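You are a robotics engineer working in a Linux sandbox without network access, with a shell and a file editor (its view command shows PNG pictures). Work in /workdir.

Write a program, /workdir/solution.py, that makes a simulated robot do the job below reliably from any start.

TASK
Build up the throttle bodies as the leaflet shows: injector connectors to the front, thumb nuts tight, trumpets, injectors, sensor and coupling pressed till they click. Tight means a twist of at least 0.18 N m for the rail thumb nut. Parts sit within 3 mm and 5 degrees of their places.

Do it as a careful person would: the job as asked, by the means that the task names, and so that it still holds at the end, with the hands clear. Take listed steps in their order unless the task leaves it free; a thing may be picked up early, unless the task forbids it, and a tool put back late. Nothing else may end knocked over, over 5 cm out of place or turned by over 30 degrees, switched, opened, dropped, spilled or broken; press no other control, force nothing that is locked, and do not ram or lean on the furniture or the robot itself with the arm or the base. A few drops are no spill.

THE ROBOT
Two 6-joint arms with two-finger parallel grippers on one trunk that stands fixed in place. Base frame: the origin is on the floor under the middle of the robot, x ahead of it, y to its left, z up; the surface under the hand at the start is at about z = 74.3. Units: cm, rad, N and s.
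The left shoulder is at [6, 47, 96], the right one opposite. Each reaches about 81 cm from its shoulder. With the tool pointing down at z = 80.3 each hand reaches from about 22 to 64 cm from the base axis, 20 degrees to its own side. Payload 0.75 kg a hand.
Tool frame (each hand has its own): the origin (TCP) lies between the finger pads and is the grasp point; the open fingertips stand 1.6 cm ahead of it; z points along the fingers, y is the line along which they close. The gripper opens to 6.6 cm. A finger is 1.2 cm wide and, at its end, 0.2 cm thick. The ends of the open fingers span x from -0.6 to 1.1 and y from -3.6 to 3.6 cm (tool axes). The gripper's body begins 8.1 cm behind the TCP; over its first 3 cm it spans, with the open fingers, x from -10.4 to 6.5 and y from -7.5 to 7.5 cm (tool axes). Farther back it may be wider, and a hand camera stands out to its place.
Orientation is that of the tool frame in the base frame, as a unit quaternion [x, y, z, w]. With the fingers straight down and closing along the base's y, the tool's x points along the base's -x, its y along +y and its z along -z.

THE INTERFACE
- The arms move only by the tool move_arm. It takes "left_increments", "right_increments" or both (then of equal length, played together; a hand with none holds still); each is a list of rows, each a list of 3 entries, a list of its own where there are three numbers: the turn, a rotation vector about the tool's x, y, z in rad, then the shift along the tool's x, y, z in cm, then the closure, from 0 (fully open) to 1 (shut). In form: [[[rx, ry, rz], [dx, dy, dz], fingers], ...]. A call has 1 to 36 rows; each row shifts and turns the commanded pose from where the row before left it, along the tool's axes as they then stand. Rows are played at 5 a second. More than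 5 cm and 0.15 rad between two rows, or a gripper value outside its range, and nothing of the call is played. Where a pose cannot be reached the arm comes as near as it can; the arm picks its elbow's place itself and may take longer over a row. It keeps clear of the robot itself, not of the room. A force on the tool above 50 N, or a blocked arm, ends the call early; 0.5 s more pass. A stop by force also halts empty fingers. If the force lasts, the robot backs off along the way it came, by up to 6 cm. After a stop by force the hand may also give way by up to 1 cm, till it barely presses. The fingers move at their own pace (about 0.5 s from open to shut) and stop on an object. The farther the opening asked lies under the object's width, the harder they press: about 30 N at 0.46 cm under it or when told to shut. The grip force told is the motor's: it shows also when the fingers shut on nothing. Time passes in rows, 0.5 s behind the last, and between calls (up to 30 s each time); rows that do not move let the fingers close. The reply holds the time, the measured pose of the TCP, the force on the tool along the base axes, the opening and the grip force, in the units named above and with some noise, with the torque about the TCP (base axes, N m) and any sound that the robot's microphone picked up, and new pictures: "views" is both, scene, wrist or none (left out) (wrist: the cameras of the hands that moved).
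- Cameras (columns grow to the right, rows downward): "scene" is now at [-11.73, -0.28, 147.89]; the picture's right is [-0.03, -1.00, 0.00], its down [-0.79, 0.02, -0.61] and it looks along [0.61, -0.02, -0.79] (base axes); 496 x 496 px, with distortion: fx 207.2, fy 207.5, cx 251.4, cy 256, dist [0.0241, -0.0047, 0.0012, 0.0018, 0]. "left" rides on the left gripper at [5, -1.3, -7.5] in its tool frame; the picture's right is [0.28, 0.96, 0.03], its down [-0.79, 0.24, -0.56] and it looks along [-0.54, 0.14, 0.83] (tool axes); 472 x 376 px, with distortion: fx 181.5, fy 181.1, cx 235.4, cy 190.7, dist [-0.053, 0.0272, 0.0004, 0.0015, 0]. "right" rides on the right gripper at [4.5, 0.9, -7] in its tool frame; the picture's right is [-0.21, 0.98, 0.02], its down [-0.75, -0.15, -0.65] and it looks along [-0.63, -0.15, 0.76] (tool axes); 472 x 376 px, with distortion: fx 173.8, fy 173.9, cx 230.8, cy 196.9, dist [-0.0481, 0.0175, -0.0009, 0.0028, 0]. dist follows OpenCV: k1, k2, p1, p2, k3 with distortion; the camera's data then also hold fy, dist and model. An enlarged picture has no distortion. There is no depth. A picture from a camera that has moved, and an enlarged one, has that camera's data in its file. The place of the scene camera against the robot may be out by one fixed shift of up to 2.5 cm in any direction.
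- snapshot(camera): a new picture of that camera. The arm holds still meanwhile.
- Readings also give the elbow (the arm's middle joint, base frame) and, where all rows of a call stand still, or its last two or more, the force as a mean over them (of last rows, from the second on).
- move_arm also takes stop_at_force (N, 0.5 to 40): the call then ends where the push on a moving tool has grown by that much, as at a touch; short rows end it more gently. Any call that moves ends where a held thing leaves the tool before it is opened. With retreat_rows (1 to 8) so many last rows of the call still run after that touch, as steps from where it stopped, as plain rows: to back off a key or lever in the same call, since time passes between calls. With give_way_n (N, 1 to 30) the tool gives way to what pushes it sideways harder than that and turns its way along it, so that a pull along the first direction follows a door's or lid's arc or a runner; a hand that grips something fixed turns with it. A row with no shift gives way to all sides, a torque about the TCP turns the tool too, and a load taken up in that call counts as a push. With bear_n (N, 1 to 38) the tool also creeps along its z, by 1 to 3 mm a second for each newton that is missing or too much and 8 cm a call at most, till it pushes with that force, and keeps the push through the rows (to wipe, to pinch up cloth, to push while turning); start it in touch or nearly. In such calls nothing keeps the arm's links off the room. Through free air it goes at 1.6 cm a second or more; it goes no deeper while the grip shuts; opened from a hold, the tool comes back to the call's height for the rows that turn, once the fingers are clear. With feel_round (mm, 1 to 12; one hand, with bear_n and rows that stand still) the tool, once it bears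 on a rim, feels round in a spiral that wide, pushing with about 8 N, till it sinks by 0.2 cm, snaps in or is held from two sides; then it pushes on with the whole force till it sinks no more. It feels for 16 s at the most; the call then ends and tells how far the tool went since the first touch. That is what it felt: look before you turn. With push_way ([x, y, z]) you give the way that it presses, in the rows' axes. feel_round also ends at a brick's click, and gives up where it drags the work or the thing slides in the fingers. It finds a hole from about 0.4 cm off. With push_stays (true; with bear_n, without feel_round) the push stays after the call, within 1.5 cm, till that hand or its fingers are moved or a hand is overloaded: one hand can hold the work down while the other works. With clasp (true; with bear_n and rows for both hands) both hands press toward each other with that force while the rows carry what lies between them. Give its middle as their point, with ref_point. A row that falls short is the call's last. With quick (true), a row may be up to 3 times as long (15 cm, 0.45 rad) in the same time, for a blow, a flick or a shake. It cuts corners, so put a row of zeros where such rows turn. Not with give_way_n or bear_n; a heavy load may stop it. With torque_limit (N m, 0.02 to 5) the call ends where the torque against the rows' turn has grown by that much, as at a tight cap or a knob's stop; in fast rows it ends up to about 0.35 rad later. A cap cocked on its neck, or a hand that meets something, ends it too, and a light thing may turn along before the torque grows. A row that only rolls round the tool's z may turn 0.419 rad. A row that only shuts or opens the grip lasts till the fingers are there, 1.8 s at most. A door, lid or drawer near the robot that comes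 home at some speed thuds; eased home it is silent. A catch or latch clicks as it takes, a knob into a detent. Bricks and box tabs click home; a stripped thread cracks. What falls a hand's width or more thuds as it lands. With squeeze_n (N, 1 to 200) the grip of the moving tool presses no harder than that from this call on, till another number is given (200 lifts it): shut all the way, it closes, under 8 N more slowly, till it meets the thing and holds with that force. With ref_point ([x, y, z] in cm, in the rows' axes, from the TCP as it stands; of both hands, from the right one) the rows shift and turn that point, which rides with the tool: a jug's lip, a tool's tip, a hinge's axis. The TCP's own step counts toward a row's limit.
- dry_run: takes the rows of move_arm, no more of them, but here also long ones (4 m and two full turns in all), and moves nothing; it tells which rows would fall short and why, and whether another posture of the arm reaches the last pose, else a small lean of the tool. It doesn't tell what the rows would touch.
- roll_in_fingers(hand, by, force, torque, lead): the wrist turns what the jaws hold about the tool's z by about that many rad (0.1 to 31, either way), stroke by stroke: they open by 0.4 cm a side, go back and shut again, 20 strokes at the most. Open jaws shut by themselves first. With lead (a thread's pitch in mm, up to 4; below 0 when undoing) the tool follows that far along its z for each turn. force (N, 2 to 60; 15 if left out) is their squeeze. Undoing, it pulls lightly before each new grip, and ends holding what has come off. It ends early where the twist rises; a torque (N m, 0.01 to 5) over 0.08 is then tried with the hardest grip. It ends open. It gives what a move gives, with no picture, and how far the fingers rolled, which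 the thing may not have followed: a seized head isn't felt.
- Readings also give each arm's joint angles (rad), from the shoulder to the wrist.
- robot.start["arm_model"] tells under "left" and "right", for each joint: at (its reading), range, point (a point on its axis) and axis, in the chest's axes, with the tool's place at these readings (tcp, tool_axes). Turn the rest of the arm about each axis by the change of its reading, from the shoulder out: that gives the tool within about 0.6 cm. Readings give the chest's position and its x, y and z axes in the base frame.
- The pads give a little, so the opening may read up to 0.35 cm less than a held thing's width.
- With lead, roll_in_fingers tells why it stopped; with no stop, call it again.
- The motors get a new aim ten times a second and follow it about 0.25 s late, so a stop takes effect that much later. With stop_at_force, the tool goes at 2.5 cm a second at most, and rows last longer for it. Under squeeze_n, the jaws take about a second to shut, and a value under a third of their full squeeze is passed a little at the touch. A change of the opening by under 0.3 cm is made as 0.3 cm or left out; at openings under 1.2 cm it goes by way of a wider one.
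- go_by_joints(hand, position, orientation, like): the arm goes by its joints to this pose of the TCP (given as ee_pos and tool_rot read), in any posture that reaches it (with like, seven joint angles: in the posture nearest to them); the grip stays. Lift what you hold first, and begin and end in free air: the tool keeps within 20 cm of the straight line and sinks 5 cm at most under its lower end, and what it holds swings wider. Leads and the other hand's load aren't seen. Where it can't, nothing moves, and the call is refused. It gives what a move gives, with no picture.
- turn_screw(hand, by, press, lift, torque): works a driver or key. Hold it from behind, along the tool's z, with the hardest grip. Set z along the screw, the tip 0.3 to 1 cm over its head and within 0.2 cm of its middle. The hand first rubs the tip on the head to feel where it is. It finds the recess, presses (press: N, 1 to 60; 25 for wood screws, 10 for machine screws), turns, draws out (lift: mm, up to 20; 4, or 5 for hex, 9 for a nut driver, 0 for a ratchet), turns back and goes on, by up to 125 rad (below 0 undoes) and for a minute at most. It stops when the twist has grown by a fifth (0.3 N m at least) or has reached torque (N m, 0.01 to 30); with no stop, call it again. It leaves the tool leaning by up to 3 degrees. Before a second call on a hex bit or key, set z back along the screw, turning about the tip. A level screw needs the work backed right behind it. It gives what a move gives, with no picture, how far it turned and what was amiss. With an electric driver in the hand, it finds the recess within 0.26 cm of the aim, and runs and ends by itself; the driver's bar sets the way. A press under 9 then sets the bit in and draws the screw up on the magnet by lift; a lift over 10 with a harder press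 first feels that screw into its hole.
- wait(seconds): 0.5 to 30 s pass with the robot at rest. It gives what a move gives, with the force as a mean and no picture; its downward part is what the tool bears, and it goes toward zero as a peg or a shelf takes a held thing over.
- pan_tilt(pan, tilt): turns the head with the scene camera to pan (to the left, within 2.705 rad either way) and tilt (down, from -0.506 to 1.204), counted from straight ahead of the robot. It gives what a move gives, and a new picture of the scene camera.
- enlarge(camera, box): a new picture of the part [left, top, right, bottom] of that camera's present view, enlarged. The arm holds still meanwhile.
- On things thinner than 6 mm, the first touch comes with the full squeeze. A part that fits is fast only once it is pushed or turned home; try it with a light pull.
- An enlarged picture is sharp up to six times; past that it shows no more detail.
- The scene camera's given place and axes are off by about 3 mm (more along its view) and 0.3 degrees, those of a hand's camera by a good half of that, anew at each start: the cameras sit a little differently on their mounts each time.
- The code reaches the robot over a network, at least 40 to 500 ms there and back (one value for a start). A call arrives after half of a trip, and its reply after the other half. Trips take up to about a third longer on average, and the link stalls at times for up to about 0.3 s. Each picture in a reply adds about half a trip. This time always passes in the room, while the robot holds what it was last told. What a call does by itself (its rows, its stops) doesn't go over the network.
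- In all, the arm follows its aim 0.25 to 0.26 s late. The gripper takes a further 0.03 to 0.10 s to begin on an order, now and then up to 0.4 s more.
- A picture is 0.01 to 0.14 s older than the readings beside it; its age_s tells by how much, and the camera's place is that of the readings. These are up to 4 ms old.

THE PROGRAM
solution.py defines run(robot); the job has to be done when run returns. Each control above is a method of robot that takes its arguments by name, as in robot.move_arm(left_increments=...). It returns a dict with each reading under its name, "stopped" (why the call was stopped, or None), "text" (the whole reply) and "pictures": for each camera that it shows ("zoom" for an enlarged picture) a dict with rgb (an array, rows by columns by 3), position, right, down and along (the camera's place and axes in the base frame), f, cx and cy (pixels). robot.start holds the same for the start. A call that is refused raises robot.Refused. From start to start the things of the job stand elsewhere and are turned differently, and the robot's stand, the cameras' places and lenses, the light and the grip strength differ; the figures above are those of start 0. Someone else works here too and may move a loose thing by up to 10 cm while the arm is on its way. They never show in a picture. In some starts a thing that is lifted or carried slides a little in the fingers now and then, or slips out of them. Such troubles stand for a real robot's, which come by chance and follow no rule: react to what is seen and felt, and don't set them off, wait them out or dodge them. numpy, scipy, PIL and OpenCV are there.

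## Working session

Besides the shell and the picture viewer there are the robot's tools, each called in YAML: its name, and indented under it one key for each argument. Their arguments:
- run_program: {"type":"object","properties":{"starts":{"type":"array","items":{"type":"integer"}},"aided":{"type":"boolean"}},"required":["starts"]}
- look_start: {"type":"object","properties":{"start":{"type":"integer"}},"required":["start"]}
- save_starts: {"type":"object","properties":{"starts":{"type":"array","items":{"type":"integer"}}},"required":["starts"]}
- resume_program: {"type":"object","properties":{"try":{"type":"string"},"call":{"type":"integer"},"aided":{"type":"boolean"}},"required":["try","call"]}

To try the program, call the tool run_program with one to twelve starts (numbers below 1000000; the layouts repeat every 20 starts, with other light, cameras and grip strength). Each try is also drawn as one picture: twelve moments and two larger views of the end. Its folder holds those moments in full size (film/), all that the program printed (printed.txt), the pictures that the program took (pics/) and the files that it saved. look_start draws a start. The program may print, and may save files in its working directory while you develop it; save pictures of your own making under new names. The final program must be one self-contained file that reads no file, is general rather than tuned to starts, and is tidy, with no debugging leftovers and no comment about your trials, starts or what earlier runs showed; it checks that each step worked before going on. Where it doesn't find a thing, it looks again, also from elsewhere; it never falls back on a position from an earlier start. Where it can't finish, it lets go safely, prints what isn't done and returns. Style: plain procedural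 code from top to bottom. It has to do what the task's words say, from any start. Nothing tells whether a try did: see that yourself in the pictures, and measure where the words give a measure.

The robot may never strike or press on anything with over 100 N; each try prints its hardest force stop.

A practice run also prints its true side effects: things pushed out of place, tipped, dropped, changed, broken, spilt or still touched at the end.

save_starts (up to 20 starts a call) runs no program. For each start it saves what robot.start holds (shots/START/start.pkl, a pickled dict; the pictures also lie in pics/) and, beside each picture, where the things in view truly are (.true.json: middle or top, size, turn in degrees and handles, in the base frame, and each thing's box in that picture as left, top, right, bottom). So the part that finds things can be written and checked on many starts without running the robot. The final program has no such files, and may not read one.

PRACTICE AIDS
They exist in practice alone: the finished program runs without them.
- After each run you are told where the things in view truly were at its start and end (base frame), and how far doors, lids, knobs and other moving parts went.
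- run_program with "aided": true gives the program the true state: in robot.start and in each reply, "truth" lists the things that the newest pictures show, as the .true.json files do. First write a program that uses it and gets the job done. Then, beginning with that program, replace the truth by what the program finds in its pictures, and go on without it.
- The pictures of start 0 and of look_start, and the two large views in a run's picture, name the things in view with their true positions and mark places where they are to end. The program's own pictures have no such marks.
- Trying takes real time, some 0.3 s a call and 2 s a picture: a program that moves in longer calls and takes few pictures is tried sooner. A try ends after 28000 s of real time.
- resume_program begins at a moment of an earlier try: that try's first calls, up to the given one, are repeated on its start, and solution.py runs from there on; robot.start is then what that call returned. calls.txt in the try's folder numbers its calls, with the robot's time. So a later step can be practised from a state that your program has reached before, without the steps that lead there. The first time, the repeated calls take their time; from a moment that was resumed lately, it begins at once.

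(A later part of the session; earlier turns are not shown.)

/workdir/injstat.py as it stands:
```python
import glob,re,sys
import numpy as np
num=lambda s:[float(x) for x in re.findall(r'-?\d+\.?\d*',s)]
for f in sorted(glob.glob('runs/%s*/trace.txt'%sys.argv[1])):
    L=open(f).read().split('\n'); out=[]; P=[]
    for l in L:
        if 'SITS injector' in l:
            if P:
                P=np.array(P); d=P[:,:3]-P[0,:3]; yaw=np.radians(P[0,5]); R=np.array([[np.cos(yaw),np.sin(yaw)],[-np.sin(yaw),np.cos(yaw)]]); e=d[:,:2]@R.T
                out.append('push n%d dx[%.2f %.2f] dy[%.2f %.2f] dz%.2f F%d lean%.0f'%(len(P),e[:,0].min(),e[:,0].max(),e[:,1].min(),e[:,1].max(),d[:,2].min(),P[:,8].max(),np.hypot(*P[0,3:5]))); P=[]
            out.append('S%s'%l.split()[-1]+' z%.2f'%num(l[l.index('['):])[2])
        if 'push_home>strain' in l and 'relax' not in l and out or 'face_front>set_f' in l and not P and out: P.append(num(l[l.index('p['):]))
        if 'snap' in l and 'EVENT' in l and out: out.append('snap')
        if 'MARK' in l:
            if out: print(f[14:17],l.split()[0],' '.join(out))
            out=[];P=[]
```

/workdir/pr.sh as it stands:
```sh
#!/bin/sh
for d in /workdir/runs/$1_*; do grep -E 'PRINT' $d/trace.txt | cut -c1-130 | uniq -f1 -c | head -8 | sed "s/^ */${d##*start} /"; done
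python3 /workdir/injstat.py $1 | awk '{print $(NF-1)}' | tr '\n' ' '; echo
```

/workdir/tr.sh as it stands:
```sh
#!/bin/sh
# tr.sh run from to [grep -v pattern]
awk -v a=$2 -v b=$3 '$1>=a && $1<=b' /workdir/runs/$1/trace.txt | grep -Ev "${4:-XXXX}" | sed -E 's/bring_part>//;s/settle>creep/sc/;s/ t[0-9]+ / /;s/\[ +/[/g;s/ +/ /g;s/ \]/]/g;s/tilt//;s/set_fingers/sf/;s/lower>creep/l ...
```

run_program:
  starts: [424,432,433,434,435,436,437,438,439,440,441,442]

```text
start 424: the program ran to its end; ended at 2132 s after 1229 calls; force stops 0; side effects: none; picture: runs/082_start424/film.png
truly, at the start (base frame, cm): trumpet seal ring middle [34.6, -5.9, 74.5]; trumpet seal ring middle [63.0, -24.9, 74.5]; trumpet seal ring middle [52.6, -43.3, 74.5]; fuel rail middle [68.9, 21.7, 75.7], turned 76.0 degrees; short intake trumpet middle [52.1, -28.6, 76.1], turned 15.0 degrees; green injector middle [57.0, 27.7, 77.3], turned -89.0 degrees; long intake trumpet middle [67.1, -32.7, 77.1], turned 94.0 degrees; green injector middle [57.1, 23.1, 77.3], turned -89.0 degrees; short intake trumpet middle [54.3, -35.1, 76.1], turned 75.0 degrees; green injector middle [57.2, 18.5, 77.3], turned -89.0 degrees; air pressure sensor middle [57.4, 32.3, 76.8], turned -89.0 degrees; fuel coupling middle [35.7, 6.0, 75.8], turned 136.0 degrees; rail thumb nut middle [35.0, 22.7, 74.9], turned 83.0 degrees; rail thumb nut middle [35.3, 28.3, 74.9], turned 99.0 degrees; throttle body bank middle [51.2, -6.0, 79.1], turned -44.0 degrees
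truly, at the end (base frame, cm): trumpet seal ring middle [33.0, 2.6, 80.4]; trumpet seal ring middle [33.3, -11.7, 80.4]; trumpet seal ring middle [33.0, -4.5, 80.4]; fuel rail middle [27.7, -4.8, 82.2], turned 92.0 degrees; short intake trumpet middle [33.2, -11.9, 82.8], turned 35.0 degrees; long intake trumpet middle [33.0, -4.6, 83.8], turned 124.0 degrees; short intake trumpet middle [32.8, 2.6, 82.8], turned 165.0 degrees; green injector middle [27.4, -12.0, 79.1], turned -88.0 degrees; air pressure sensor middle [33.5, 8.0, 78.5], turned -147.0 degrees; fuel coupling middle [27.7, -4.8, 84.2], turned -124.0 degrees; rail thumb nut middle [28.0, -15.8, 83.3], turned -35.0 degrees; rail thumb nut middle [27.4, 6.3, 83.3], turned 23.0 degrees
done 1229 real 2742 cpu 208

start 432: the program ran to its end; ended at 2394 s after 1236 calls; force stops 0; side effects: none; picture: runs/082_start432/film.png
truly, at the start (base frame, cm): trumpet seal ring middle [75.7, -42.4, 75.3]; trumpet seal ring middle [38.6, 0.0, 75.3]; trumpet seal ring middle [42.0, -43.0, 75.3]; fuel rail middle [55.2, 41.7, 76.5], turned 177.0 degrees; short intake trumpet middle [56.8, -52.4, 76.9], turned 76.0 degrees; green injector middle [58.9, 24.7, 78.1], turned -86.0 degrees; long intake trumpet middle [56.8, -44.5, 77.9], turned 117.0 degrees; green injector middle [59.3, 20.2, 78.1], turned -86.0 degrees; short intake trumpet middle [66.9, -27.1, 76.9], turned 83.0 degrees; green injector middle [59.6, 15.6, 78.1], turned -86.0 degrees; air pressure sensor middle [59.1, 29.3, 77.6], turned -86.0 degrees; fuel coupling middle [51.5, 14.5, 76.6], turned 92.0 degrees; rail thumb nut middle [54.3, 19.4, 75.7], turned 76.0 degrees; rail thumb nut middle [48.8, 28.7, 75.7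], turned 134.0 degrees; throttle body bank middle [54.5, -6.7, 79.9], turned -119.0 degrees
truly, at the end (base frame, cm): trumpet seal ring middle [32.9, -12.4, 81.2]; trumpet seal ring middle [32.9, 1.9, 81.2]; trumpet seal ring middle [32.9, -5.1, 81.2]; fuel rail middle [27.6, -5.2, 83.0], turned 89.0 degrees; short intake trumpet middle [33.0, 1.9, 83.6], turned 74.0 degrees; green injector middle [26.9, -12.4, 79.8], turned -90.0 degrees; long intake trumpet middle [32.9, -5.3, 84.6], turned 163.0 degrees; green injector middle [27.1, -5.1, 79.8], turned -93.0 degrees; short intake trumpet middle [32.8, -12.5, 83.6], turned 113.0 degrees; air pressure sensor middle [33.9, 7.2, 79.3], turned -146.0 degrees; fuel coupling middle [27.6, -5.2, 85.0], turned 77.0 degrees; rail thumb nut middle [27.4, -16.2, 84.1], turned 7.0 degrees; rail thumb nut middle [27.8, 5.8, 84.1], turned 52.0 degrees
done 1236 real 2896 cpu 151

start 433: the program ran to its end; ended at 2604 s after 1166 calls; force stops 0; side effects: none; picture: runs/082_start433/film.png
truly, at the start (base frame, cm): trumpet seal ring middle [28.7, -21.1, 73.8]; trumpet seal ring middle [34.3, -13.5, 73.8]; trumpet seal ring middle [40.2, -62.4, 73.8]; fuel rail middle [65.2, -9.4, 74.9], turned 45.0 degrees; short intake trumpet middle [61.0, -55.6, 75.3], turned 97.0 degrees; green injector middle [59.1, 17.8, 76.5], turned -97.0 degrees; long intake trumpet middle [53.9, -38.8, 76.3], turned 78.0 degrees; green injector middle [58.5, 13.4, 76.5], turned -97.0 degrees; short intake trumpet middle [55.2, -50.0, 75.3], turned 87.0 degrees; green injector middle [58.0, 9.0, 76.5], turned -97.0 degrees; air pressure sensor middle [60.1, 22.1, 76.0], turned -97.0 degrees; fuel coupling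 middle [32.5, 1.2, 75.0], turned 72.0 degrees; rail thumb nut middle [41.7, 14.3, 74.2], turned 160.0 degrees; rail thumb nut middle [50.8, 26.4, 74.2], turned 88.0 degrees; throttle body bank middle [48.8, -12.4, 78.3], turned -100.0 degrees
truly, at the end (base frame, cm): trumpet seal ring middle [32.7, 2.4, 79.5]; trumpet seal ring middle [32.4, -4.5, 79.5]; trumpet seal ring middle [32.2, -11.9, 79.5]; fuel rail middle [27.4, -4.5, 81.2], turned 89.0 degrees; short intake trumpet middle [32.3, -11.7, 81.8], turned 159.0 degrees; green injector middle [26.6, -11.6, 78.2], turned -90.0 degrees; long intake trumpet middle [32.5, -4.7, 82.8], turned 109.0 degrees; green injector middle [26.8, -4.5, 78.2], turned -93.0 degrees; short intake trumpet middle [32.7, 2.4, 81.8], turned 179.0 degrees; green injector middle [27.0, 2.5, 78.2], turned -92.0 degrees; air pressure sensor middle [33.6, 7.5, 77.6], turned -129.0 degrees; fuel coupling middle [27.4, -4.5, 83.2], turned 41.0 degrees; rail thumb nut middle [27.6, 6.2, 82.3], turned -66.0 degrees; rail thumb nut middle [27.0, -15.3, 82.3], turned -118.0 degrees
done 1166 real 3112 cpu 162

start 434: the program ran to its end; ended at 2168 s after 1074 calls; force stops 0; side effects: none; picture: runs/082_start434/film.png
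truly, at the start (base frame, cm): trumpet seal ring middle [34.1, -19.8, 74.0]; trumpet seal ring middle [62.3, -51.9, 74.0]; trumpet seal ring middle [73.7, -43.1, 74.0]; fuel rail middle [54.3, 26.8, 75.2], turned -90.0 degrees; short intake trumpet middle [52.5, -53.2, 75.6], turned 90.0 degrees; green injector middle [62.9, 22.9, 76.8], turned -89.0 degrees; long intake trumpet middle [62.2, -43.7, 76.7], turned -17.0 degrees; green injector middle [62.9, 18.2, 76.8], turned -89.0 degrees; short intake trumpet middle [56.3, -34.0, 75.6], turned 106.0 degrees; green injector middle [63.0, 13.5, 76.8], turned -89.0 degrees; air pressure sensor middle [63.4, 27.6, 76.3], turned -89.0 degrees; fuel coupling middle [42.0, 4.2, 75.3], turned 91.0 degrees; rail thumb nut middle [38.0, 15.9, 74.3], turned 53.0 degrees; rail thumb nut middle [38.5, 22.7, 74.3], turned 81.0 degrees; throttle body bank middle [57.3, -10.5, 78.7], turned -100.0 degrees
truly, at the end (base frame, cm): trumpet seal ring middle [33.2, 2.6, 80.0]; trumpet seal ring middle [33.3, -5.0, 80.0]; trumpet seal ring middle [33.2, -12.4, 80.0]; fuel rail middle [27.6, -5.0, 81.8], turned -91.0 degrees; short intake trumpet middle [33.2, 2.4, 82.5], turned 151.0 degrees; green injector middle [27.1, -12.5, 78.6], turned -89.0 degrees; long intake trumpet middle [33.2, -5.1, 83.5], turned 13.0 degrees; green injector middle [27.1, -5.0, 78.6], turned -91.0 degrees; short intake trumpet middle [33.1, -12.5, 82.5], turned 166.0 degrees; green injector middle [27.2, 2.5, 78.6], turned -90.0 degrees; air pressure sensor middle [34.1, 7.9, 78.0], turned -152.0 degrees; fuel coupling middle [27.6, -5.0, 84.0], turned 68.0 degrees; rail thumb nut middle [27.6, -16.4, 83.0], turned -97.0 degrees; rail thumb nut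 middle [27.8, 6.4, 83.0], turned 169.0 degrees
done 1074 real 2610 cpu 146

start 435: the program ran to its end; ended at 1841 s after 1054 calls; force stops 0; side effects: none; picture: runs/082_start435/film.png
truly, at the start (base frame, cm): trumpet seal ring middle [30.8, -3.3, 74.6]; trumpet seal ring middle [54.2, -26.4, 74.6]; trumpet seal ring middle [52.7, -47.2, 74.6]; fuel rail middle [59.9, 11.8, 75.8], turned -80.0 degrees; short intake trumpet middle [65.6, -38.4, 76.1], turned 103.0 degrees; green injector middle [52.8, 37.8, 77.4], turned -84.0 degrees; long intake trumpet middle [64.6, -26.0, 77.2], turned 94.0 degrees; green injector middle [53.3, 33.3, 77.4], turned -84.0 degrees; short intake trumpet middle [50.7, -18.2, 76.1], turned 111.0 degrees; green injector middle [53.8, 28.9, 77.4], turned -84.0 degrees; air pressure sensor middle [52.9, 42.3, 76.8], turned -84.0 degrees; fuel coupling middle [33.0, 26.6, 75.9], turned 76.0 degrees; rail thumb nut middle [44.5, 28.3, 75.0], turned -133.0 degrees; rail thumb nut middle [33.0, 40.4, 75.0], turned 114.0 degrees; throttle body bank middle [49.3, 5.1, 79.1], turned -64.0 degrees
truly, at the end (base frame, cm): trumpet seal ring middle [32.5, -4.1, 80.4]; trumpet seal ring middle [33.1, -11.3, 80.4]; trumpet seal ring middle [32.2, 3.0, 80.4]; fuel rail middle [27.4, -4.5, 82.1], turned -87.0 degrees; short intake trumpet middle [33.0, -11.3, 82.7], turned 165.0 degrees; green injector middle [26.5, 2.5, 79.0], turned -86.0 degrees; long intake trumpet middle [32.6, -4.2, 83.7], turned 127.0 degrees; green injector middle [26.9, -4.6, 79.0], turned -86.0 degrees; short intake trumpet middle [32.2, 2.9, 82.7], turned 143.0 degrees; green injector middle [27.3, -11.6, 79.0], turned -86.0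 degrees; air pressure sensor middle [32.7, 8.1, 78.5], turned -111.0 degrees; fuel coupling middle [27.4, -4.5, 84.1], turned 110.0 degrees; rail thumb nut middle [26.8, 6.3, 83.2], turned 151.0 degrees; rail thumb nut middle [28.0, -15.3, 83.2], turned 104.0 degrees
done 1054 real 2347 cpu 168

start 436: the program ran to its end; ended at 1898 s after 1097 calls; force stops 0; side effects: none; picture: runs/082_start436/film.png
truly, at the start (base frame, cm): trumpet seal ring middle [37.6, -25.0, 74.7]; trumpet seal ring middle [70.0, -24.6, 74.7]; trumpet seal ring middle [45.0, -19.9, 74.7]; fuel rail middle [41.1, 10.5, 75.9], turned -62.0 degrees; short intake trumpet middle [67.4, -14.7, 76.3], turned -75.0 degrees; green injector middle [64.4, 38.0, 77.6], turned -91.0 degrees; long intake trumpet middle [58.4, -32.4, 77.4], turned 117.0 degrees; green injector middle [64.3, 33.4, 77.6], turned -91.0 degrees; short intake trumpet middle [57.3, -22.1, 76.3], turned 120.0 degrees; green injector middle [64.3, 28.8, 77.6], turned -91.0 degrees; air pressure sensor middle [65.0, 42.6, 77.0], turned -91.0 degrees; fuel coupling middle [59.8, 28.9, 76.0], turned 120.0 degrees; rail thumb nut middle [56.6, 24.3, 75.1], turned 95.0 degrees; rail thumb nut middle [48.3, 33.0, 75.1], turned -132.0 degrees; throttle body bank middle [57.7, 5.4, 79.4], turned -60.0 degrees
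truly, at the end (base frame, cm): trumpet seal ring middle [33.0, 4.1, 80.7]; trumpet seal ring middle [33.7, -10.5, 80.7]; trumpet seal ring middle [33.3, -3.4, 80.7]; fuel rail middle [27.8, -3.6, 82.5], turned -87.0 degrees; short intake trumpet middle [32.9, 4.0, 83.1], turned 17.0 degrees; green injector middle [27.7, -10.9, 79.3], turned -85.0 degrees; long intake trumpet middle [33.2, -3.3, 84.1], turned 167.0 degrees; green injector middle [27.3, -3.7, 79.3], turned -85.0 degrees; short intake trumpet middle [33.6, -10.6, 83.1], turned -117.0 degrees; green injector middle [27.0, 3.7, 79.3], turned -88.0 degrees; air pressure sensor middle [33.4, 9.4, 78.7], turned -149.0 degrees; fuel coupling middle [27.8, -3.6, 84.5], turned 63.0 degrees; rail thumb nut middle [28.4, -14.7, 83.6], turned 154.0 degrees; rail thumb nut middle [27.3, 7.5, 83.6], turned -28.0 degrees
done 1097 real 2416 cpu 191

start 437: the program ran to its end; ended at 2254 s after 1189 calls; force stops 0; side effects: none; picture: runs/082_start437/film.png
truly, at the start (base frame, cm): trumpet seal ring middle [40.7, -26.9, 74.4]; trumpet seal ring middle [66.3, -11.2, 74.4]; trumpet seal ring middle [67.1, -21.3, 74.4]; fuel rail middle [52.1, 30.8, 75.7], turned 100.0 degrees; short intake trumpet middle [69.4, -46.8, 76.1], turned -37.0 degrees; green injector middle [58.0, 29.5, 77.3], turned -85.0 degrees; long intake trumpet middle [58.6, -22.7, 77.1], turned -49.0 degrees; green injector middle [58.4, 24.8, 77.3], turned -85.0 degrees; short intake trumpet middle [59.4, -34.6, 76.1], turned 111.0 degrees; green injector middle [58.8, 20.2, 77.3], turned -85.0 degrees; air pressure sensor middle [58.2, 34.2, 76.7], turned -85.0 degrees; fuel coupling middle [38.9, 10.0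, 75.8], turned 79.0 degrees; rail thumb nut middle [35.6, 22.7, 74.8], turned 74.0 degrees; rail thumb nut middle [47.7, 21.0, 74.8], turned 82.0 degrees; throttle body bank middle [54.2, -4.5, 79.2], turned -116.0 degrees
truly, at the end (base frame, cm): trumpet seal ring middle [33.3, 2.8, 80.5]; trumpet seal ring middle [33.2, -12.0, 80.5]; trumpet seal ring middle [33.1, -4.7, 80.5]; fuel rail middle [27.6, -4.7, 82.3], turned 89.0 degrees; short intake trumpet middle [33.0, -12.0, 82.9], turned 9.0 degrees; green injector middle [27.3, 2.8, 79.1], turned -91.0 degrees; long intake trumpet middle [33.2, -4.7, 83.9], turned -2.0 degrees; green injector middle [27.2, -4.6, 79.1], turned -90.0 degrees; short intake trumpet middle [33.3, 2.7, 82.9], turned 180.0 degrees; green injector middle [27.1, -12.0, 79.1], turned -88.0 degrees; air pressure sensor middle [34.1, 8.1, 78.5], turned -58.0 degrees; fuel coupling middle [27.6, -4.7, 84.3], turned 37.0 degrees; rail thumb nut middle [27.5, -15.8, 83.4], turned -179.0 degrees; rail thumb nut middle [27.9, 6.7, 83.4], turned 126.0 degrees
done 1189 real 2822 cpu 147

start 438: the program ran to its end; ended at 1905 s after 1097 calls; force stops 0; side effects: none; picture: runs/082_start438/film.png
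truly, at the start (base frame, cm): trumpet seal ring middle [36.2, -4.8, 73.6]; trumpet seal ring middle [31.4, -38.0, 73.6]; trumpet seal ring middle [68.7, -22.9, 73.6]; fuel rail middle [32.9, 37.2, 74.8], turned -180.0 degrees; short intake trumpet middle [59.7, -36.3, 75.2], turned 104.0 degrees; green injector middle [54.9, 27.4, 76.5], turned -84.0 degrees; long intake trumpet middle [56.3, -51.1, 76.3], turned 95.0 degrees; green injector middle [55.4, 22.6, 76.5], turned -84.0 degrees; short intake trumpet middle [54.6, -28.5, 75.2], turned -63.0 degrees; green injector middle [55.9, 17.8, 76.5], turned -84.0 degrees; air pressure sensor middle [55.0, 32.2, 75.9], turned -84.0 degrees; fuel coupling middle [40.7, 29.9, 74.1], turned 44.0 degrees; rail thumb nut middle [34.6, 15.2, 74.0], turned 48.0 degrees; rail thumb nut middle [44.6, 13.6, 74.0], turned 116.0 degrees; throttle body bank middle [52.6, -5.7, 78.4], turned -61.0 degrees
truly, at the end (base frame, cm): trumpet seal ring middle [34.2, -4.5, 79.8]; trumpet seal ring middle [34.2, 3.1, 79.8]; trumpet seal ring middle [34.1, -12.1, 79.8]; fuel rail middle [28.4, -4.5, 81.6], turned 90.0 degrees; short intake trumpet middle [34.1, 3.1, 82.2], turned 163.0 degrees; green injector middle [27.9, 3.2, 78.3], turned -91.0 degrees; long intake trumpet middle [34.0, -4.5, 83.3], turned 152.0 degrees; green injector middle [27.9, -4.4, 78.3], turned -90.0 degrees; short intake trumpet middle [34.0, -12.1, 82.2], turned -4.0 degrees; green injector middle [27.9, -12.0, 78.3], turned -90.0 degrees; air pressure sensor middle [34.9, 8.7, 77.7], turned -51.0 degrees; fuel coupling middle [28.4, -4.5, 83.7], turned 31.0 degrees; rail thumb nut middle [28.5, 7.1, 82.7], turned -110.0 degrees; rail thumb nut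 middle [28.4, -16.0, 82.7], turned 8.0 degrees
done 1097 real 2382 cpu 174

start 439: the program ran to its end; ended at 1746 s after 959 calls; force stops 0; side effects: none; picture: runs/082_start439/film.png
truly, at the start (base frame, cm): trumpet seal ring middle [38.2, 3.2, 74.2]; trumpet seal ring middle [25.1, -23.7, 74.2]; trumpet seal ring middle [52.4, -43.6, 74.2]; fuel rail middle [44.5, 45.9, 75.4], turned 8.0 degrees; green injector middle [55.6, 31.0, 77.1], turned -88.0 degrees; long intake trumpet middle [52.2, -26.9, 76.9], turned 14.0 degrees; green injector middle [55.7, 26.3, 77.1], turned -88.0 degrees; short intake trumpet middle [49.9, -36.3, 75.8], turned 93.0 degrees; green injector middle [55.9, 21.5, 77.1], turned -88.0 degrees; air pressure sensor middle [55.9, 35.8, 76.5], turned -88.0 degrees; fuel coupling middle [35.9, 19.2, 74.7], turned 78.0 degrees; rail thumb nut middle [42.7, 22.7, 74.6], turned 105.0 degrees; rail thumb nut middle [49.7, 23.7, 74.6], turned 136.0 degrees; throttle body bank middle [48.8, -1.2, 79.0], turned -107.0 degrees
truly, at the end (base frame, cm): trumpet seal ring middle [33.2, 3.0, 80.3]; trumpet seal ring middle [33.1, -4.3, 80.3]; trumpet seal ring middle [33.0, -11.9, 80.3]; fuel rail middle [27.7, -4.4, 82.1], turned -90.0 degrees; short intake trumpet middle [33.3, 3.1, 82.8], turned -33.0 degrees; green injector middle [27.1, 3.2, 78.9], turned -92.0 degrees; long intake trumpet middle [33.2, -4.4, 83.9], turned 44.0 degrees; green injector middle [27.1, -4.4, 78.9], turned -91.0 degrees; short intake trumpet middle [33.1, -12.0, 82.8], turned 152.0 degrees; green injector middle [27.0, -11.9, 78.9], turned -90.0 degrees; air pressure sensor middle [34.1, 8.7, 78.3], turned -58.0 degrees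; fuel coupling middle [27.7, -4.5, 84.2], turned -122.0 degrees; rail thumb nut middle [27.7, 7.1, 83.3], turned -129.0 degrees; rail thumb nut middle [27.5, -15.9, 83.3], turned -99.0 degrees
done 959 real 2112 cpu 139

start 440: the program ran to its end; ended at 2242 s after 1299 calls; force stops 0; side effects: none; picture: runs/082_start440/film.png
truly, at the start (base frame, cm): trumpet seal ring middle [40.7, 5.3, 74.6]; trumpet seal ring middle [24.9, -37.9, 74.6]; trumpet seal ring middle [32.3, -4.1, 74.6]; fuel rail middle [56.9, 43.4, 75.9], turned 64.0 degrees; short intake trumpet middle [62.2, -26.8, 76.3], turned -129.0 degrees; green injector middle [63.2, 29.1, 77.5], turned -96.0 degrees; long intake trumpet middle [63.3, -36.7, 77.3], turned 50.0 degrees; green injector middle [62.7, 24.4, 77.5], turned -96.0 degrees; short intake trumpet middle [51.6, -32.9, 76.3], turned 64.0 degrees; green injector middle [62.2, 19.7, 77.5], turned -96.0 degrees; air pressure sensor middle [64.2, 33.8, 76.9], turned -96.0 degrees; fuel coupling middle [42.2, 16.5, 76.0], turned 89.0 degrees; rail thumb nut middle [54.9, 24.4, 75.0], turned 119.0 degrees; rail thumb nut middle [45.1, 25.2, 75.0], turned 102.0 degrees; throttle body bank middle [53.4, -1.1, 79.4], turned -125.0 degrees
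truly, at the end (base frame, cm): trumpet seal ring middle [34.0, 2.2, 80.8]; trumpet seal ring middle [33.5, -12.7, 80.8]; trumpet seal ring middle [33.9, -5.1, 80.8]; fuel rail middle [28.3, -5.2, 82.6], turned -91.0 degrees; short intake trumpet middle [33.6, -12.8, 83.2], turned -100.0 degrees; green injector middle [27.5, -12.6, 79.3], turned -90.0 degrees; long intake trumpet middle [33.8, -5.2, 84.3], turned 79.0 degrees; green injector middle [27.7, -5.1, 79.3], turned -91.0 degrees; short intake trumpet middle [33.9, 2.3, 83.2], turned 94.0 degrees; green injector middle [27.8, 2.4, 79.3], turned -91.0 degrees; air pressure sensor middle [34.9, 7.9, 78.7], turned -155.0 degrees; fuel coupling middle [28.3, -5.2, 84.7], turned -1.0 degrees; rail thumb nut middle [28.5, 6.4, 83.7], turned -41.0 degrees; rail thumb nut middle [28.0, -16.6, 83.7], turned -119.0 degrees
done 1299 real 2746 cpu 200

start 441: the program ran to its end; ended at 2160 s after 1166 calls; force stops 0; side effects: none; picture: runs/082_start441/film.png
truly, at the start (base frame, cm): trumpet seal ring middle [72.9, -27.1, 73.7]; trumpet seal ring middle [30.0, 1.5, 73.7]; trumpet seal ring middle [37.7, -31.8, 73.7]; fuel rail middle [56.4, 37.5, 74.9], turned -105.0 degrees; short intake trumpet middle [54.0, -12.8, 75.3], turned 34.0 degrees; green injector middle [63.8, 38.9, 76.5], turned -95.0 degrees; long intake trumpet middle [51.2, -42.9, 76.3], turned 177.0 degrees; green injector middle [63.3, 34.3, 76.5], turned -95.0 degrees; short intake trumpet middle [54.4, -24.6, 75.3], turned 98.0 degrees; green injector middle [62.9, 29.7, 76.5], turned -95.0 degrees; air pressure sensor middle [64.7, 43.5, 75.9], turned -95.0 degrees; fuel coupling middle [40.5, 19.6,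 75.0], turned 81.0 degrees; rail thumb nut middle [46.9, 26.4, 74.1], turned 93.0 degrees; rail thumb nut middle [49.1, 39.8, 74.1], turned 84.0 degrees; throttle body bank middle [54.5, 8.1, 78.3], turned -90.0 degrees
truly, at the end (base frame, cm): trumpet seal ring middle [33.2, -12.4, 79.6]; trumpet seal ring middle [32.8, 2.1, 79.6]; trumpet seal ring middle [33.0, -5.0, 79.6]; fuel rail middle [27.5, -5.1, 81.4], turned 91.0 degrees; short intake trumpet middle [33.1, -12.5, 82.0], turned 61.0 degrees; green injector middle [27.2, -12.5, 78.3], turned -88.0 degrees; long intake trumpet middle [33.0, -5.1, 83.1], turned -122.0 degrees; green injector middle [27.1, -5.2, 78.3], turned -87.0 degrees; short intake trumpet middle [32.9, 2.2, 82.0], turned 132.0 degrees; green injector middle [26.9, 2.1, 78.3], turned -89.0 degrees; air pressure sensor middle [33.6, 7.6, 77.7], turned -125.0 degrees; fuel coupling middle [27.5, -5.1, 83.5], turned 142.0 degrees; rail thumb nut middle [27.4, 6.0, 82.5], turned -36.0 degrees; rail thumb nut middle [27.7, -16.4, 82.5], turned -100.0 degrees
done 1166 real 2680 cpu 162

start 442: the program ran to its end; ended at 1630 s after 897 calls; force stops 0; side effects: none; picture: runs/082_start442/film.png
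truly, at the start (base frame, cm): trumpet seal ring middle [50.6, -39.7, 75.2]; trumpet seal ring middle [37.6, -14.5, 75.2]; trumpet seal ring middle [31.5, -35.1, 75.2]; fuel rail middle [54.5, 43.5, 76.4], turned -10.0 degrees; short intake trumpet middle [60.5, -14.4, 76.8], turned -10.0 degrees; green injector middle [58.9, 30.5, 78.1], turned -95.0 degrees; long intake trumpet middle [44.5, -47.0, 77.9], turned 97.0 degrees; green injector middle [58.4, 25.8, 78.1], turned -95.0 degrees; short intake trumpet middle [49.5, -25.2, 76.8], turned 92.0 degrees; green injector middle [58.0, 21.2, 78.1], turned -95.0 degrees; air pressure sensor middle [59.8, 35.1, 77.5], turned -95.0 degrees; fuel coupling middle [32.7, 16.3, 75.8], turned -39.0 degrees; rail thumb nut middle [32.6, 20.9, 75.6], turned 93.0 degrees; rail thumb nut middle [35.2, 38.0, 75.6], turned -89.0 degrees; throttle body bank middle [48.7, -0.3, 79.9], turned -89.0 degrees
truly, at the end (base frame, cm): trumpet seal ring middle [32.9, -4.2, 81.2]; trumpet seal ring middle [32.7, 3.0, 81.2]; trumpet seal ring middle [32.8, -11.8, 81.2]; fuel rail middle [27.3, -4.4, 83.0], turned -90.0 degrees; short intake trumpet middle [32.9, -11.7, 83.6], turned 19.0 degrees; green injector middle [26.8, 3.0, 79.8], turned -90.0 degrees; long intake trumpet middle [32.9, -4.3, 84.7], turned 159.0 degrees; green injector middle [26.9, -4.4, 79.8], turned -89.0 degrees; short intake trumpet middle [32.8, 3.1, 83.6], turned 121.0 degrees; green injector middle [26.9, -11.8, 79.8], turned -90.0 degrees; air pressure sensor middle [33.6, 8.5, 79.3], turned -155.0 degrees; fuel coupling middle [27.3, -4.4, 85.1], turned 15.0 degrees; rail thumb nut middle [27.5, -15.6, 84.2], turned 36.0 degrees; rail thumb nut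 middle [27.3, 6.9, 84.2], turned 120.0 degrees
done 897 real 2067 cpu 143
```

```bash
cd /workdir; ./pr.sh 082; for d in runs/082_*; do echo -n "${d##*start}: snaps $(grep EVENT $d/trace.txt | grep -cE 'snap|click') pops $(grep EVENT $d/trace.txt | grep -c pop) thuds $(grep EVENT $d/trace.txt | grep -c thud) marks "; grep MARK $d/trace.txt | awk '{printf "%d ", $1-p; p=$1}'; echo; done
```

```text
424 1 860 PRINT Trying again: the coupling has swung in the fingers
424 1 1162 PRINT Trying again: a move was stopped: stopped in row 7 (right hand): the held thing left the tool; the commanded pose is no
433 1 989 PRINT Trying again: the short trumpet does not lie as it did
435 1 390 PRINT Trying again: the rail does not lie as it did
437 1 552 PRINT Trying again: the nut does not lie as it did
439 1 690 PRINT Trying again: the coupling does not lie as it did
440 1 360 PRINT Trying again: the sensor does not go onto its seat
440 1 773 PRINT Trying again: the nut does not lie as it did
440 1 1130 PRINT Trying again: the ring is not in the fingers as it should be
441 1 113 PRINT Trying again: the fingers missed the short trumpet
S-0.2 S-0.1 S-1.7 S0.6 S-2.7 S-1.3 S1.2 S-2.0 S-0.4 S0.7 S-0.9 S-0.2 S-0.4 S-0.3 S0.8 S1.6 S2.2 S-0.6 S2.2 S0.2 S-0.1 S-0.9 S0.1 S-0.6 S0.9 S-0.3 S-1.4 S0.3 S-0.1 S0.0 S-0.3 S0.7 S-0.7 S-0.6 S0.3 S0.3 
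424: snaps 8 pops 0 thuds 0 marks 55 129 48 76 71 62 126 99 108 152 40 41 39 48 47 86 
432: snaps 8 pops 0 thuds 0 marks 55 110 44 86 69 126 121 96 115 63 40 38 81 65 64 61 
433: snaps 8 pops 0 thuds 0 marks 56 154 39 80 64 98 118 112 94 51 42 36 37 79 43 61 
434: snaps 8 pops 0 thuds 0 marks 55 131 45 63 63 84 60 93 114 69 44 43 83 42 44 39 
435: snaps 8 pops 0 thuds 0 marks 54 122 40 60 54 52 184 102 90 38 44 36 40 42 44 50 
436: snaps 8 pops 0 thuds 0 marks 54 103 37 104 65 72 77 96 94 38 42 40 103 42 61 67 
437: snaps 8 pops 0 thuds 0 marks 53 101 65 83 58 81 103 104 97 67 41 79 59 65 71 60 
438: snaps 8 pops 0 thuds 0 marks 55 129 39 74 70 54 146 139 94 41 44 35 63 37 42 33 
439: snaps 8 pops 0 thuds 0 marks 54 142 54 61 56 64 55 101 95 59 39 39 37 37 30 34 
440: snaps 8 pops 0 thuds 1 marks 54 147 229 83 62 68 122 122 99 45 37 40 73 38 35 43 
441: snaps 18 pops 10 thuds 0 marks 54 194 39 91 150 98 57 116 86 44 38 34 57 37 36 33 
442: snaps 8 pops 0 thuds 0 marks 59 98 30 60 54 51 58 85 90 64 47 40 37 38 46 38 
```

```bash
cd /workdir && grep -E 'snap|pop|SITS|MARK' runs/082_start441/trace.txt | grep -v EVENT | awk '$1>280 && $1<640' | sed -E 's/ t[0-9]+ / /;s/\[ +/[/g;s/ +/ /g' | cut -c1-150 | head -40
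```

```text
282 bring_part>insert>strain l sensor p[-12.65 2.99 2.36] tilt[-1.1 -0.7] yaw60.0 F[4 -7 13] gap1.96 g32.9 T0.01 snap
287 MARK 0
339 SITS injector [7.2 -3.26 2.35] [0.2 0.1] -12.3
351 work_on>push_home>strain r - p[7.09 -3.29 6.9 ] tilt[-1.5 0.7] yaw19.8 F[-1 0 5] gap0.72 g27.3 T0.07 snap
353 push_home>draw_off>relax r - p[7.06 -3.31 6.97] tilt[-1.5 0.6] yaw19.8 F[-2 -4 1] gap0.72 g27.0 T0.01 pop
358 SITS injector [7.15 -3.28 2.35] [0.3 0.2] -0.7
371 work_on>push_home>strain r - p[7.26 -3.24 6.66] tilt[-0.4 0.4] yaw8.5 F[1 1 9] gap0.74 g26.1 T-0.04 snap
378 SITS injector [7.19 -3.29 2.23] [0.2 0.5] -0.3
378 MARK 1
413 SITS injector [-0.13 -3.19 2.17] [-0.2 0.2] -15.5
427 work_on>push_home>strain r - p[-0.24 -3.13 6.36] tilt[-1.4 1.3] yaw-13.0 F[2 4 10] gap0.76 g26.2 T0.01 snap
428 push_home>strain>relax r - p[-0.25 -3.17 6.47] tilt[-1.3 1.1] yaw-13.0 F[-1 -4 0] gap0.76 g25.7 T0.02 pop
435 work_on>push_home>strain r - p[-0.28 -3.15 6.36] tilt[-1.3 1.1] yaw-13.2 F[1 1 7] gap0.76 g25.7 T0.01 snap
436 push_home>strain>relax r - p[-0.27 -3.17 6.37] tilt[-1.3 1. ] yaw-13.2 F[-4 -8 0] gap0.76 g25.7 T0.05 pop
441 work_on>push_home>strain r - p[-0.3 -3.18 6.4 ] tilt[-1.3 1. ] yaw-13.3 F[1 0 -1] gap0.76 g25.6 T-0.02 snap
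442 push_home>strain>relax r - p[-0.3 -3.19 6.41] tilt[-1.3 1. ] yaw-13.3 F[-4 -9 2] gap0.76 g25.4 T0.02 pop
449 work_on>push_home>strain r - p[-0.28 -3.18 6.37] tilt[-1. 1.1] yaw-13.4 F[2 1 8] gap0.76 g25.3 T-0.01 snap
450 push_home>strain>relax r - p[-0.31 -3.19 6.39] tilt[-1. 1.1] yaw-13.5 F[-2 -5 0] gap0.76 g25.3 T0.02 pop
456 SITS injector [-0.13 -3.21 2.22] [-0.1 0.3] -1.5
469 work_on>push_home>strain r - p[-0.16 -3.11 6.63] tilt[-0.2 1.2] yaw-25.0 F[-1 -3 6] gap0.74 g17.9 T-0.04 snap
471 push_home>draw_off>relax r - p[-0.17 -3.16 6.73] tilt[-0.1 1. ] yaw-25.1 F[-2 -4 -1] gap0.74 g17.9 T-0.01 pop
476 SITS injector [-0.14 -3.22 2.18] [-0.2 0.2] -0.1
490 work_on>push_home>strain r - p[-0.17 -3.19 6.58] tilt[-0.4 0.6] yaw-26.7 F[1 -1 5] gap0.74 g18.3 T-0.02 snap
491 push_home>strain>relax r - p[-0.17 -3.22 6.62] tilt[-0.4 0.5] yaw-26.8 F[-3 -6 1] gap0.74 g18.6 T0.02 pop
498 work_on>push_home>strain r - p[-0.13 -3.17 6.52] tilt[-0.3 0.6] yaw-26.8 F[0 -3 8] gap0.76 g18.3 T0.02 snap
500 push_home>draw_off>relax r - p[-0.15 -3.22 6.64] tilt[-0.1 0.4] yaw-26.9 F[-2 -4 0] gap0.76 g18.2 T-0.03 pop
505 SITS injector [-0.12 -3.23 2.18] [-0.3 0.2] 0.2
513 work_on>push_home>strain r - p[-0.23 -3.1 6.68] tilt[-0.6 0.7] yaw-26.9 F[-1 -2 5] gap0.76 g19.1 T-0.02 snap
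514 push_home>strain>relax r - p[-0.24 -3.11 6.76] tilt[-0.5 0.6] yaw-27.0 F[-2 -5 -1] gap0.76 g19.6 T-0.02 pop
521 work_on>push_home>strain r - p[-0.22 -3.11 6.68] tilt[-0.6 0.6] yaw-27.0 F[2 3 8] gap0.76 g18.2 T0.02 snap
528 SITS injector [-0.11 -3.19 2.08] [-0.3 0.4] 0.7
528 MARK 2
553 insert>dab>relax l injector p[-7.34 -3.27 2.66] tilt[-1.6 -0.5] yaw-0.4 F[1 -4 -4] gap0.76 g33.1 T0.02 snap
563 SITS injector [-7.39 -3.23 2.21] [0.1 0.5] -5.3
578 bring_part>pick>strain r injector p[-7.85 -3.08 2.95] tilt[1.3 0.1] yaw-5.4 F[-1 -2 -6] gap0.72 g32.9 T0.02 pop
605 SITS injector [-7.25 -3.25 2.42] [-0.1 0.3] 7.3
616 work_on>push_home>strain l - p[-7.33 -3.2 6.71] tilt[1.7 1.3] yaw-165.2 F[0 -1 6] gap0.76 g18.0 T0.0 snap
626 SITS injector [-7.4 -3.22 2.17] [0.1 0.6] -0.7
626 MARK 3
```

```bash
cd /workdir && ./tr.sh 082_start440 200 432 'EVENT|see_bank|travel|dab>sc|dab>lo|line_up' | cut -c1-110 | head -90
```

```text
201 SEE identify bank [30. -12.7 80.] up 1.0 q 0.47
201 MARK -1
204 SEE bank_in s bank [-0.01 0.03 0.02 0.01 -0. 0.04] q 0.6
206 SEE see_loose l sensor [-0.43 0.3 -0.11 0.37 0.24 0.01] q 0.78
207 grip>sc l - p[-40.05 29.45 4.78] [3.3 5.] yaw-118.1 F[-14 3 1] gap3.44 g0.1 T0.04 
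208 grip>sc l - p[-40.06 29.79 5.02] [3.2 6.] yaw-118.2 F[10 -2 -3] gap3.44 g0.1 T0.04 
209 grip>sc l - p[-40.07 29.9 3.77] [3.4 6.] yaw-118.1 F[-1 -1 2] gap3.44 g0.0 T-0.01 
210 grip>sc l - p[-40.13 29.86 1.94] [3.1 5.8] yaw-118.2 F[-7 1 2] gap3.44 g0.1 T0.01 
211 pick>grip>sf l - p[-40.13 29.86 1.93] [3.6 5.8] yaw-118.3 F[-11 2 2] gap2.03 g32.8 T0.06 
212 pick>creep l sensor p[-40.19 29.92 2.78] [0.5 -0.] yaw92.0 F[6 -1 -4] gap2.03 g33.0 T0.01 
213 SEE see_load l sensor [0.07 -0.01 0.16 -0.38 -0.18 0.25] q 0.86
216 SEE see_load l sensor [-0. 0.01 0.01 -0.15 0.14 0.14] q 0.85
217 dab>sc l sensor p[-12.99 2.96 4.] [-0.7 -0.4] yaw29.7 F[2 -2 3] gap2.03 g32.6 T-0.06 
221 insert>dab>relax l sensor p[-13.09 3.02 3.59] [-0.2 -1.] yaw30.3 F[-2 3 -1] gap2.03 g32.7 T0.05 
222 SEE see_load l sensor [-0.03 0. 0. 0.35 0.03 0.04] q 0.84
225 SEE see_load l sensor [0.03 -0.01 -0.01 -0.14 -0.05 -0.06] q 0.83
226 dab>sc l sensor p[-12.8 3.1 4.8] [-0.7 -0.8] yaw30.4 F[-1 2 3] gap2.03 g33.0 T-0.05 
227 dab>sc l sensor p[-13.1 2.74 3.89] [0. 0.5] yaw29.8 F[-6 7 1] gap2.03 g32.5 T-0.01 
228 dab>sc l sensor p[-13.09 2.97 4.02] [-0.1 0.1] yaw29.6 F[0 1 -3] gap2.03 g32.5 T-0.05 
229 dab>sc l sensor p[-12.93 3.04 4.15] [-0.1 -0.5] yaw30.3 F[2 -3 -3] gap2.03 g32.9 T-0.03 
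230 dab>sc l sensor p[-12.83 2.96 4.16] [-0.3 -0.3] yaw30.5 F[2 -3 -4] gap2.03 g32.9 T-0.01 
231 dab>sc l sensor p[-12.9 2.8 4.15] [-0.2 0.1] yaw29.9 F[0 -2 -4] gap2.03 g33.3 T0.07 
232 dab>sc l sensor p[-12.92 2.82 4.15] [-0.5 0.1] yaw29.9 F[1 -2 -4] gap2.03 g33.6 T0.04 
233 dab>sc l sensor p[-13.06 3.06 4.24] [0. -0.4] yaw29.8 F[3 -4 -3] gap2.03 g33.2 T0.01 
239 insert>dab>relax l sensor p[-12.94 3.03 3.63] [-0.1 -0.1] yaw29.9 F[1 -2 0] gap2.03 g33.2 T-0.05 
240 SEE see_load l sensor [0.01 0.01 0.01 0.1 -0.08 -0.08] q 0.83
243 SEE see_load l sensor [-0.03 0.01 -0.04 -0.03 -0.1 -0.11] q 0.86
244 dab>sc l sensor p[-13.16 2.83 4.24] [-0. -0.4] yaw30.3 F[0 1 3] gap2.03 g32.4 T-0.12 
245 dab>sc l sensor p[-12.8 2.86 4.07] [-1. -0.5] yaw30.4 F[-1 1 1] gap2.03 g32.6 T-0.04 
246 dab>sc l sensor p[-12.81 2.94 4.08] [-1. -0.7] yaw30.0 F[0 1 2] gap2.03 g32.8 T0.02 
251 insert>dab>relax l sensor p[-12.74 3. 3.71] [-1.1 -0.7] yaw30.5 F[4 -6 3] gap2.03 g32.6 T-0.04 
252 SEE see_load l sensor [0.03 -0.01 0.02 -0.02 0.27 0.28] q 0.84
255 SEE see_load l sensor [-0.01 -0. 0.04 -0.19 0.08 0.07] q 0.85
256 dab>sc l sensor p[-13.04 3.13 4.48] [-0.3 -0.1] yaw30.1 F[-2 3 2] gap2.03 g33.0 T0.03 
257 dab>sc l sensor p[-13.05 3.03 4.12] [-0.3 -0.2] yaw29.9 F[-4 4 2] gap2.03 g32.3 T0.03 
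261 insert>dab>relax l sensor p[-13.04 3.06 3.58] [-0.2 0.] yaw30.1 F[1 1 3] gap2.03 g32.7 T-0.06 
262 SEE see_load l sensor [0.01 0.01 -0.02 0.54 -0.18 -0.18] q 0.85
265 SEE see_load l sensor [-0.05 0.07 -0.05 -0.15 -0. -0.01] q 0.86
266 dab>sc l sensor p[-13.17 2.81 4.31] [-0.3 -0.2] yaw30.0 F[0 0 3] gap2.03 g32.6 T-0.03 
267 dab>sc l sensor p[-12.91 2.84 4.1] [-0.4 -0.5] yaw30.1 F[0 1 2] gap2.03 g33.3 T-0.04 
270 insert>dab>relax l sensor p[-12.87 2.79 3.7] [-0.5 -0.3] yaw30.2 F[2 -2 -1] gap2.03 g32.8 T-0.04 
271 SEE see_load l sensor [0.06 -0.07 0.01 -0.04 -0.11 -0.12] q 0.83
274 SEE see_load l sensor [-0. 0.04 0. 0.11 0.18 0.19] q 0.83
275 dab>sc l sensor p[-12.96 3.07 4.43] [-0.1 -0.1] yaw30.5 F[-6 6 2] gap2.03 g33.3 T-0.01 
276 dab>sc l sensor p[-12.98 3.11 4.13] [-0. -0.1] yaw29.7 F[-5 6 1] gap2.03 g33.5 T-0.02 
277 dab>sc l sensor p[-12.94 3.16 4.14] [-0.3 -0.3] yaw30.0 F[-5 6 1] gap2.03 g32.8 T-0.04 
278 dab>sc l sensor p[-12.8 3.14 4.13] [0. -0.7] yaw30.1 F[-4 5 2] gap2.03 g32.9 T0.0 
282 insert>dab>relax l sensor p[-12.71 3.14 3.71] [-0.4 -0.2] yaw29.9 F[0 1 1] gap2.03 g33.0 T0.01 
283 SEE see_load l sensor [-0.03 -0.01 -0. -0.08 -0.02 -0.02] q 0.83
286 SEE see_load l sensor [0.03 -0.03 0.02 -0.05 0.21 0.22] q 0.84
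287 dab>sc l sensor p[-13.33 3. 4.39] [0.3 -0.2] yaw30.4 F[2 -1 3] gap2.03 g33.5 T-0.06 
288 dab>sc l sensor p[-13.06 2.68 4.04] [-0.6 0.5] yaw29.9 F[-1 1 2] gap2.03 g33.3 T-0.04 
289 dab>sc l sensor p[-13.17 2.84 3.94] [0.1 0.1] yaw29.8 F[-3 3 1] gap2.03 g33.2 T-0.07 
290 dab>sc l sensor p[-12.97 2.98 3.96] [-0.4 -0.3] yaw30.1 F[-1 1 1] gap2.03 g32.8 T-0.04 
291 dab>sc l sensor p[-12.97 2.99 3.96] [-0.4 -0.3] yaw30.1 F[2 0 2] gap2.03 g33.0 T-0.01 
292 dab>sc l sensor p[-13.17 2.85 3.92] [0.1 0.] yaw30.0 F[-2 4 2] gap2.03 g32.7 T-0.02 
293 dab>sc l sensor p[-13.21 2.83 3.82] [0.1 -0.] yaw30.0 F[-4 5 0] gap2.03 g32.7 T0.01 
294 dab>sc l sensor p[-13.06 2.99 4.] [-0.3 -0.4] yaw30.0 F[5 -5 -3] gap2.03 g33.3 T-0.04 
299 insert>dab>relax l sensor p[-13.11 3. 3.51] [-0.1 -0.3] yaw30.3 F[3 -3 0] gap2.03 g33.2 T-0.02 
300 SEE see_load l sensor [-0.03 -0.01 0.02 0.16 -0.16 -0.17] q 0.85
303 SEE see_load l sensor [0.02 -0.02 -0.03 -0.03 0.11 0.11] q 0.84
304 dab>sc l sensor p[-12.86 2.96 4.4] [-0.4 0.2] yaw30.2 F[-6 7 1] gap2.03 g33.0 T0.03 
305 dab>sc l sensor p[-12.78 2.88 4.3] [-0. -0.2] yaw29.7 F[-3 4 2] gap2.03 g32.8 T0.0 
309 insert>dab>relax l sensor p[-12.54 2.97 3.69] [-0.4 -0.2] yaw30.0 F[0 0 0] gap2.03 g33.2 T0.02 
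310 SEE see_load l sensor [0. 0.05 0.04 -0.18 -0.04 -0.04] q 0.84
313 SEE see_load l sensor [-0.02 -0.04 -0.03 0.14 -0.08 -0.08] q 0.86
314 dab>sc l sensor p[-13.15 2.98 4.33] [-0.3 -0.1] yaw30.1 F[-2 0 2] gap2.03 g32.9 T-0.03 
315 dab>sc l sensor p[-12.92 3.22 4.24] [-0.6 -0.8] yaw30.2 F[0 -1 3] gap2.03 g33.2 T-0.03 
316 dab>sc l sensor p[-12.92 3.14 4.08] [-0.6 -0.6] yaw30.2 F[2 -1 2] gap2.03 g33.2 T-0.06 
320 insert>dab>relax l sensor p[-13.2 3.06 3.57] [0.1 -0.7] yaw30.1 F[-1 2 -2] gap2.03 g32.9 T0.03 
321 SEE see_load l sensor [0.01 0.02 -0.01 -0.01 0.18 0.2] q 0.84
324 SEE see_load l sensor [0.01 0.02 0.04 0.13 -0.33 -0.35] q 0.85
325 dab>sc l sensor p[-13.08 2.88 4.5] [-0.1 -0.1] yaw30.0 F[-4 5 2] gap2.03 g33.4 T-0.07 
326 dab>sc l sensor p[-12.95 2.89 4.25] [0.1 -0.5] yaw30.0 F[-2 4 3] gap2.03 g33.3 T-0.08 
327 dab>sc l sensor p[-13.05 2.7 3.97] [0.5 0.3] yaw30.0 F[-5 5 1] gap2.03 g33.0 T0.0 
331 insert>dab>relax l sensor p[-12.83 2.82 3.76] [0. 0.] yaw29.8 F[4 -6 2] gap2.03 g32.9 T-0.03 
332 SEE see_load l sensor [-0. 0. -0.02 -0.07 0.14 0.15] q 0.84
335 SEE see_load l sensor [-0. -0. -0.01 0.14 0.08 0.09] q 0.85
336 dab>sc l sensor p[-12.91 3.08 4.45] [-0.6 -1.] yaw30.6 F[1 -2 1] gap2.03 g33.1 T-0.05 
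337 dab>sc l sensor p[-12.9 2.93 4.02] [-0.8 -0.2] yaw30.1 F[0 0 2] gap2.03 g33.2 T-0.06 
338 dab>sc l sensor p[-12.65 3.12 4.06] [-1.2 -1.1] yaw30.1 F[0 0 2] gap2.03 g33.3 T-0.01 
339 dab>sc l sensor p[-12.68 3.1 4.04] [-1.2 -1.] yaw30.1 F[1 -1 2] gap2.03 g33.4 T-0.03 
340 dab>sc l sensor p[-12.94 2.89 3.84] [-0.4 -0.4] yaw30.0 F[-3 4 0] gap2.03 g33.4 T0.03 
341 dab>sc l sensor p[-12.97 2.87 3.89] [-0.8 -0.2] yaw30.0 F[1 -1 -4] gap2.03 g33.2 T0.01 
342 dab>sc l sensor p[-12.76 3.15 4.28] [-1.2 -0.9] yaw30.3 F[3 -4 -3] gap2.03 g33.5 T-0.07 
343 dab>sc l sensor p[-12.56 3.24 4.28] [-1.5 -1.6] yaw30.1 F[0 -1 1] gap2.03 g33.3 T0.07 
348 insert>dab>relax l sensor p[-12.45 3.19 3.72] [-1.9 -1.3] yaw30.2 F[5 -6 2] gap2.03 g33.0 T-0.04 
349 SEE see_load l sensor [0. 0.01 0.01 0.37 0.16 0.19] q 0.84
352 SEE see_load l sensor [-0.03 -0.02 -0.03 -0.24 -0.16 -0.18] q 0.84
353 dab>sc l sensor p[-13.09 3.02 4.78] [-0.5 -0.5] yaw30.0 F[-5 4 2] gap2.03 g32.9 T-0.02 
```

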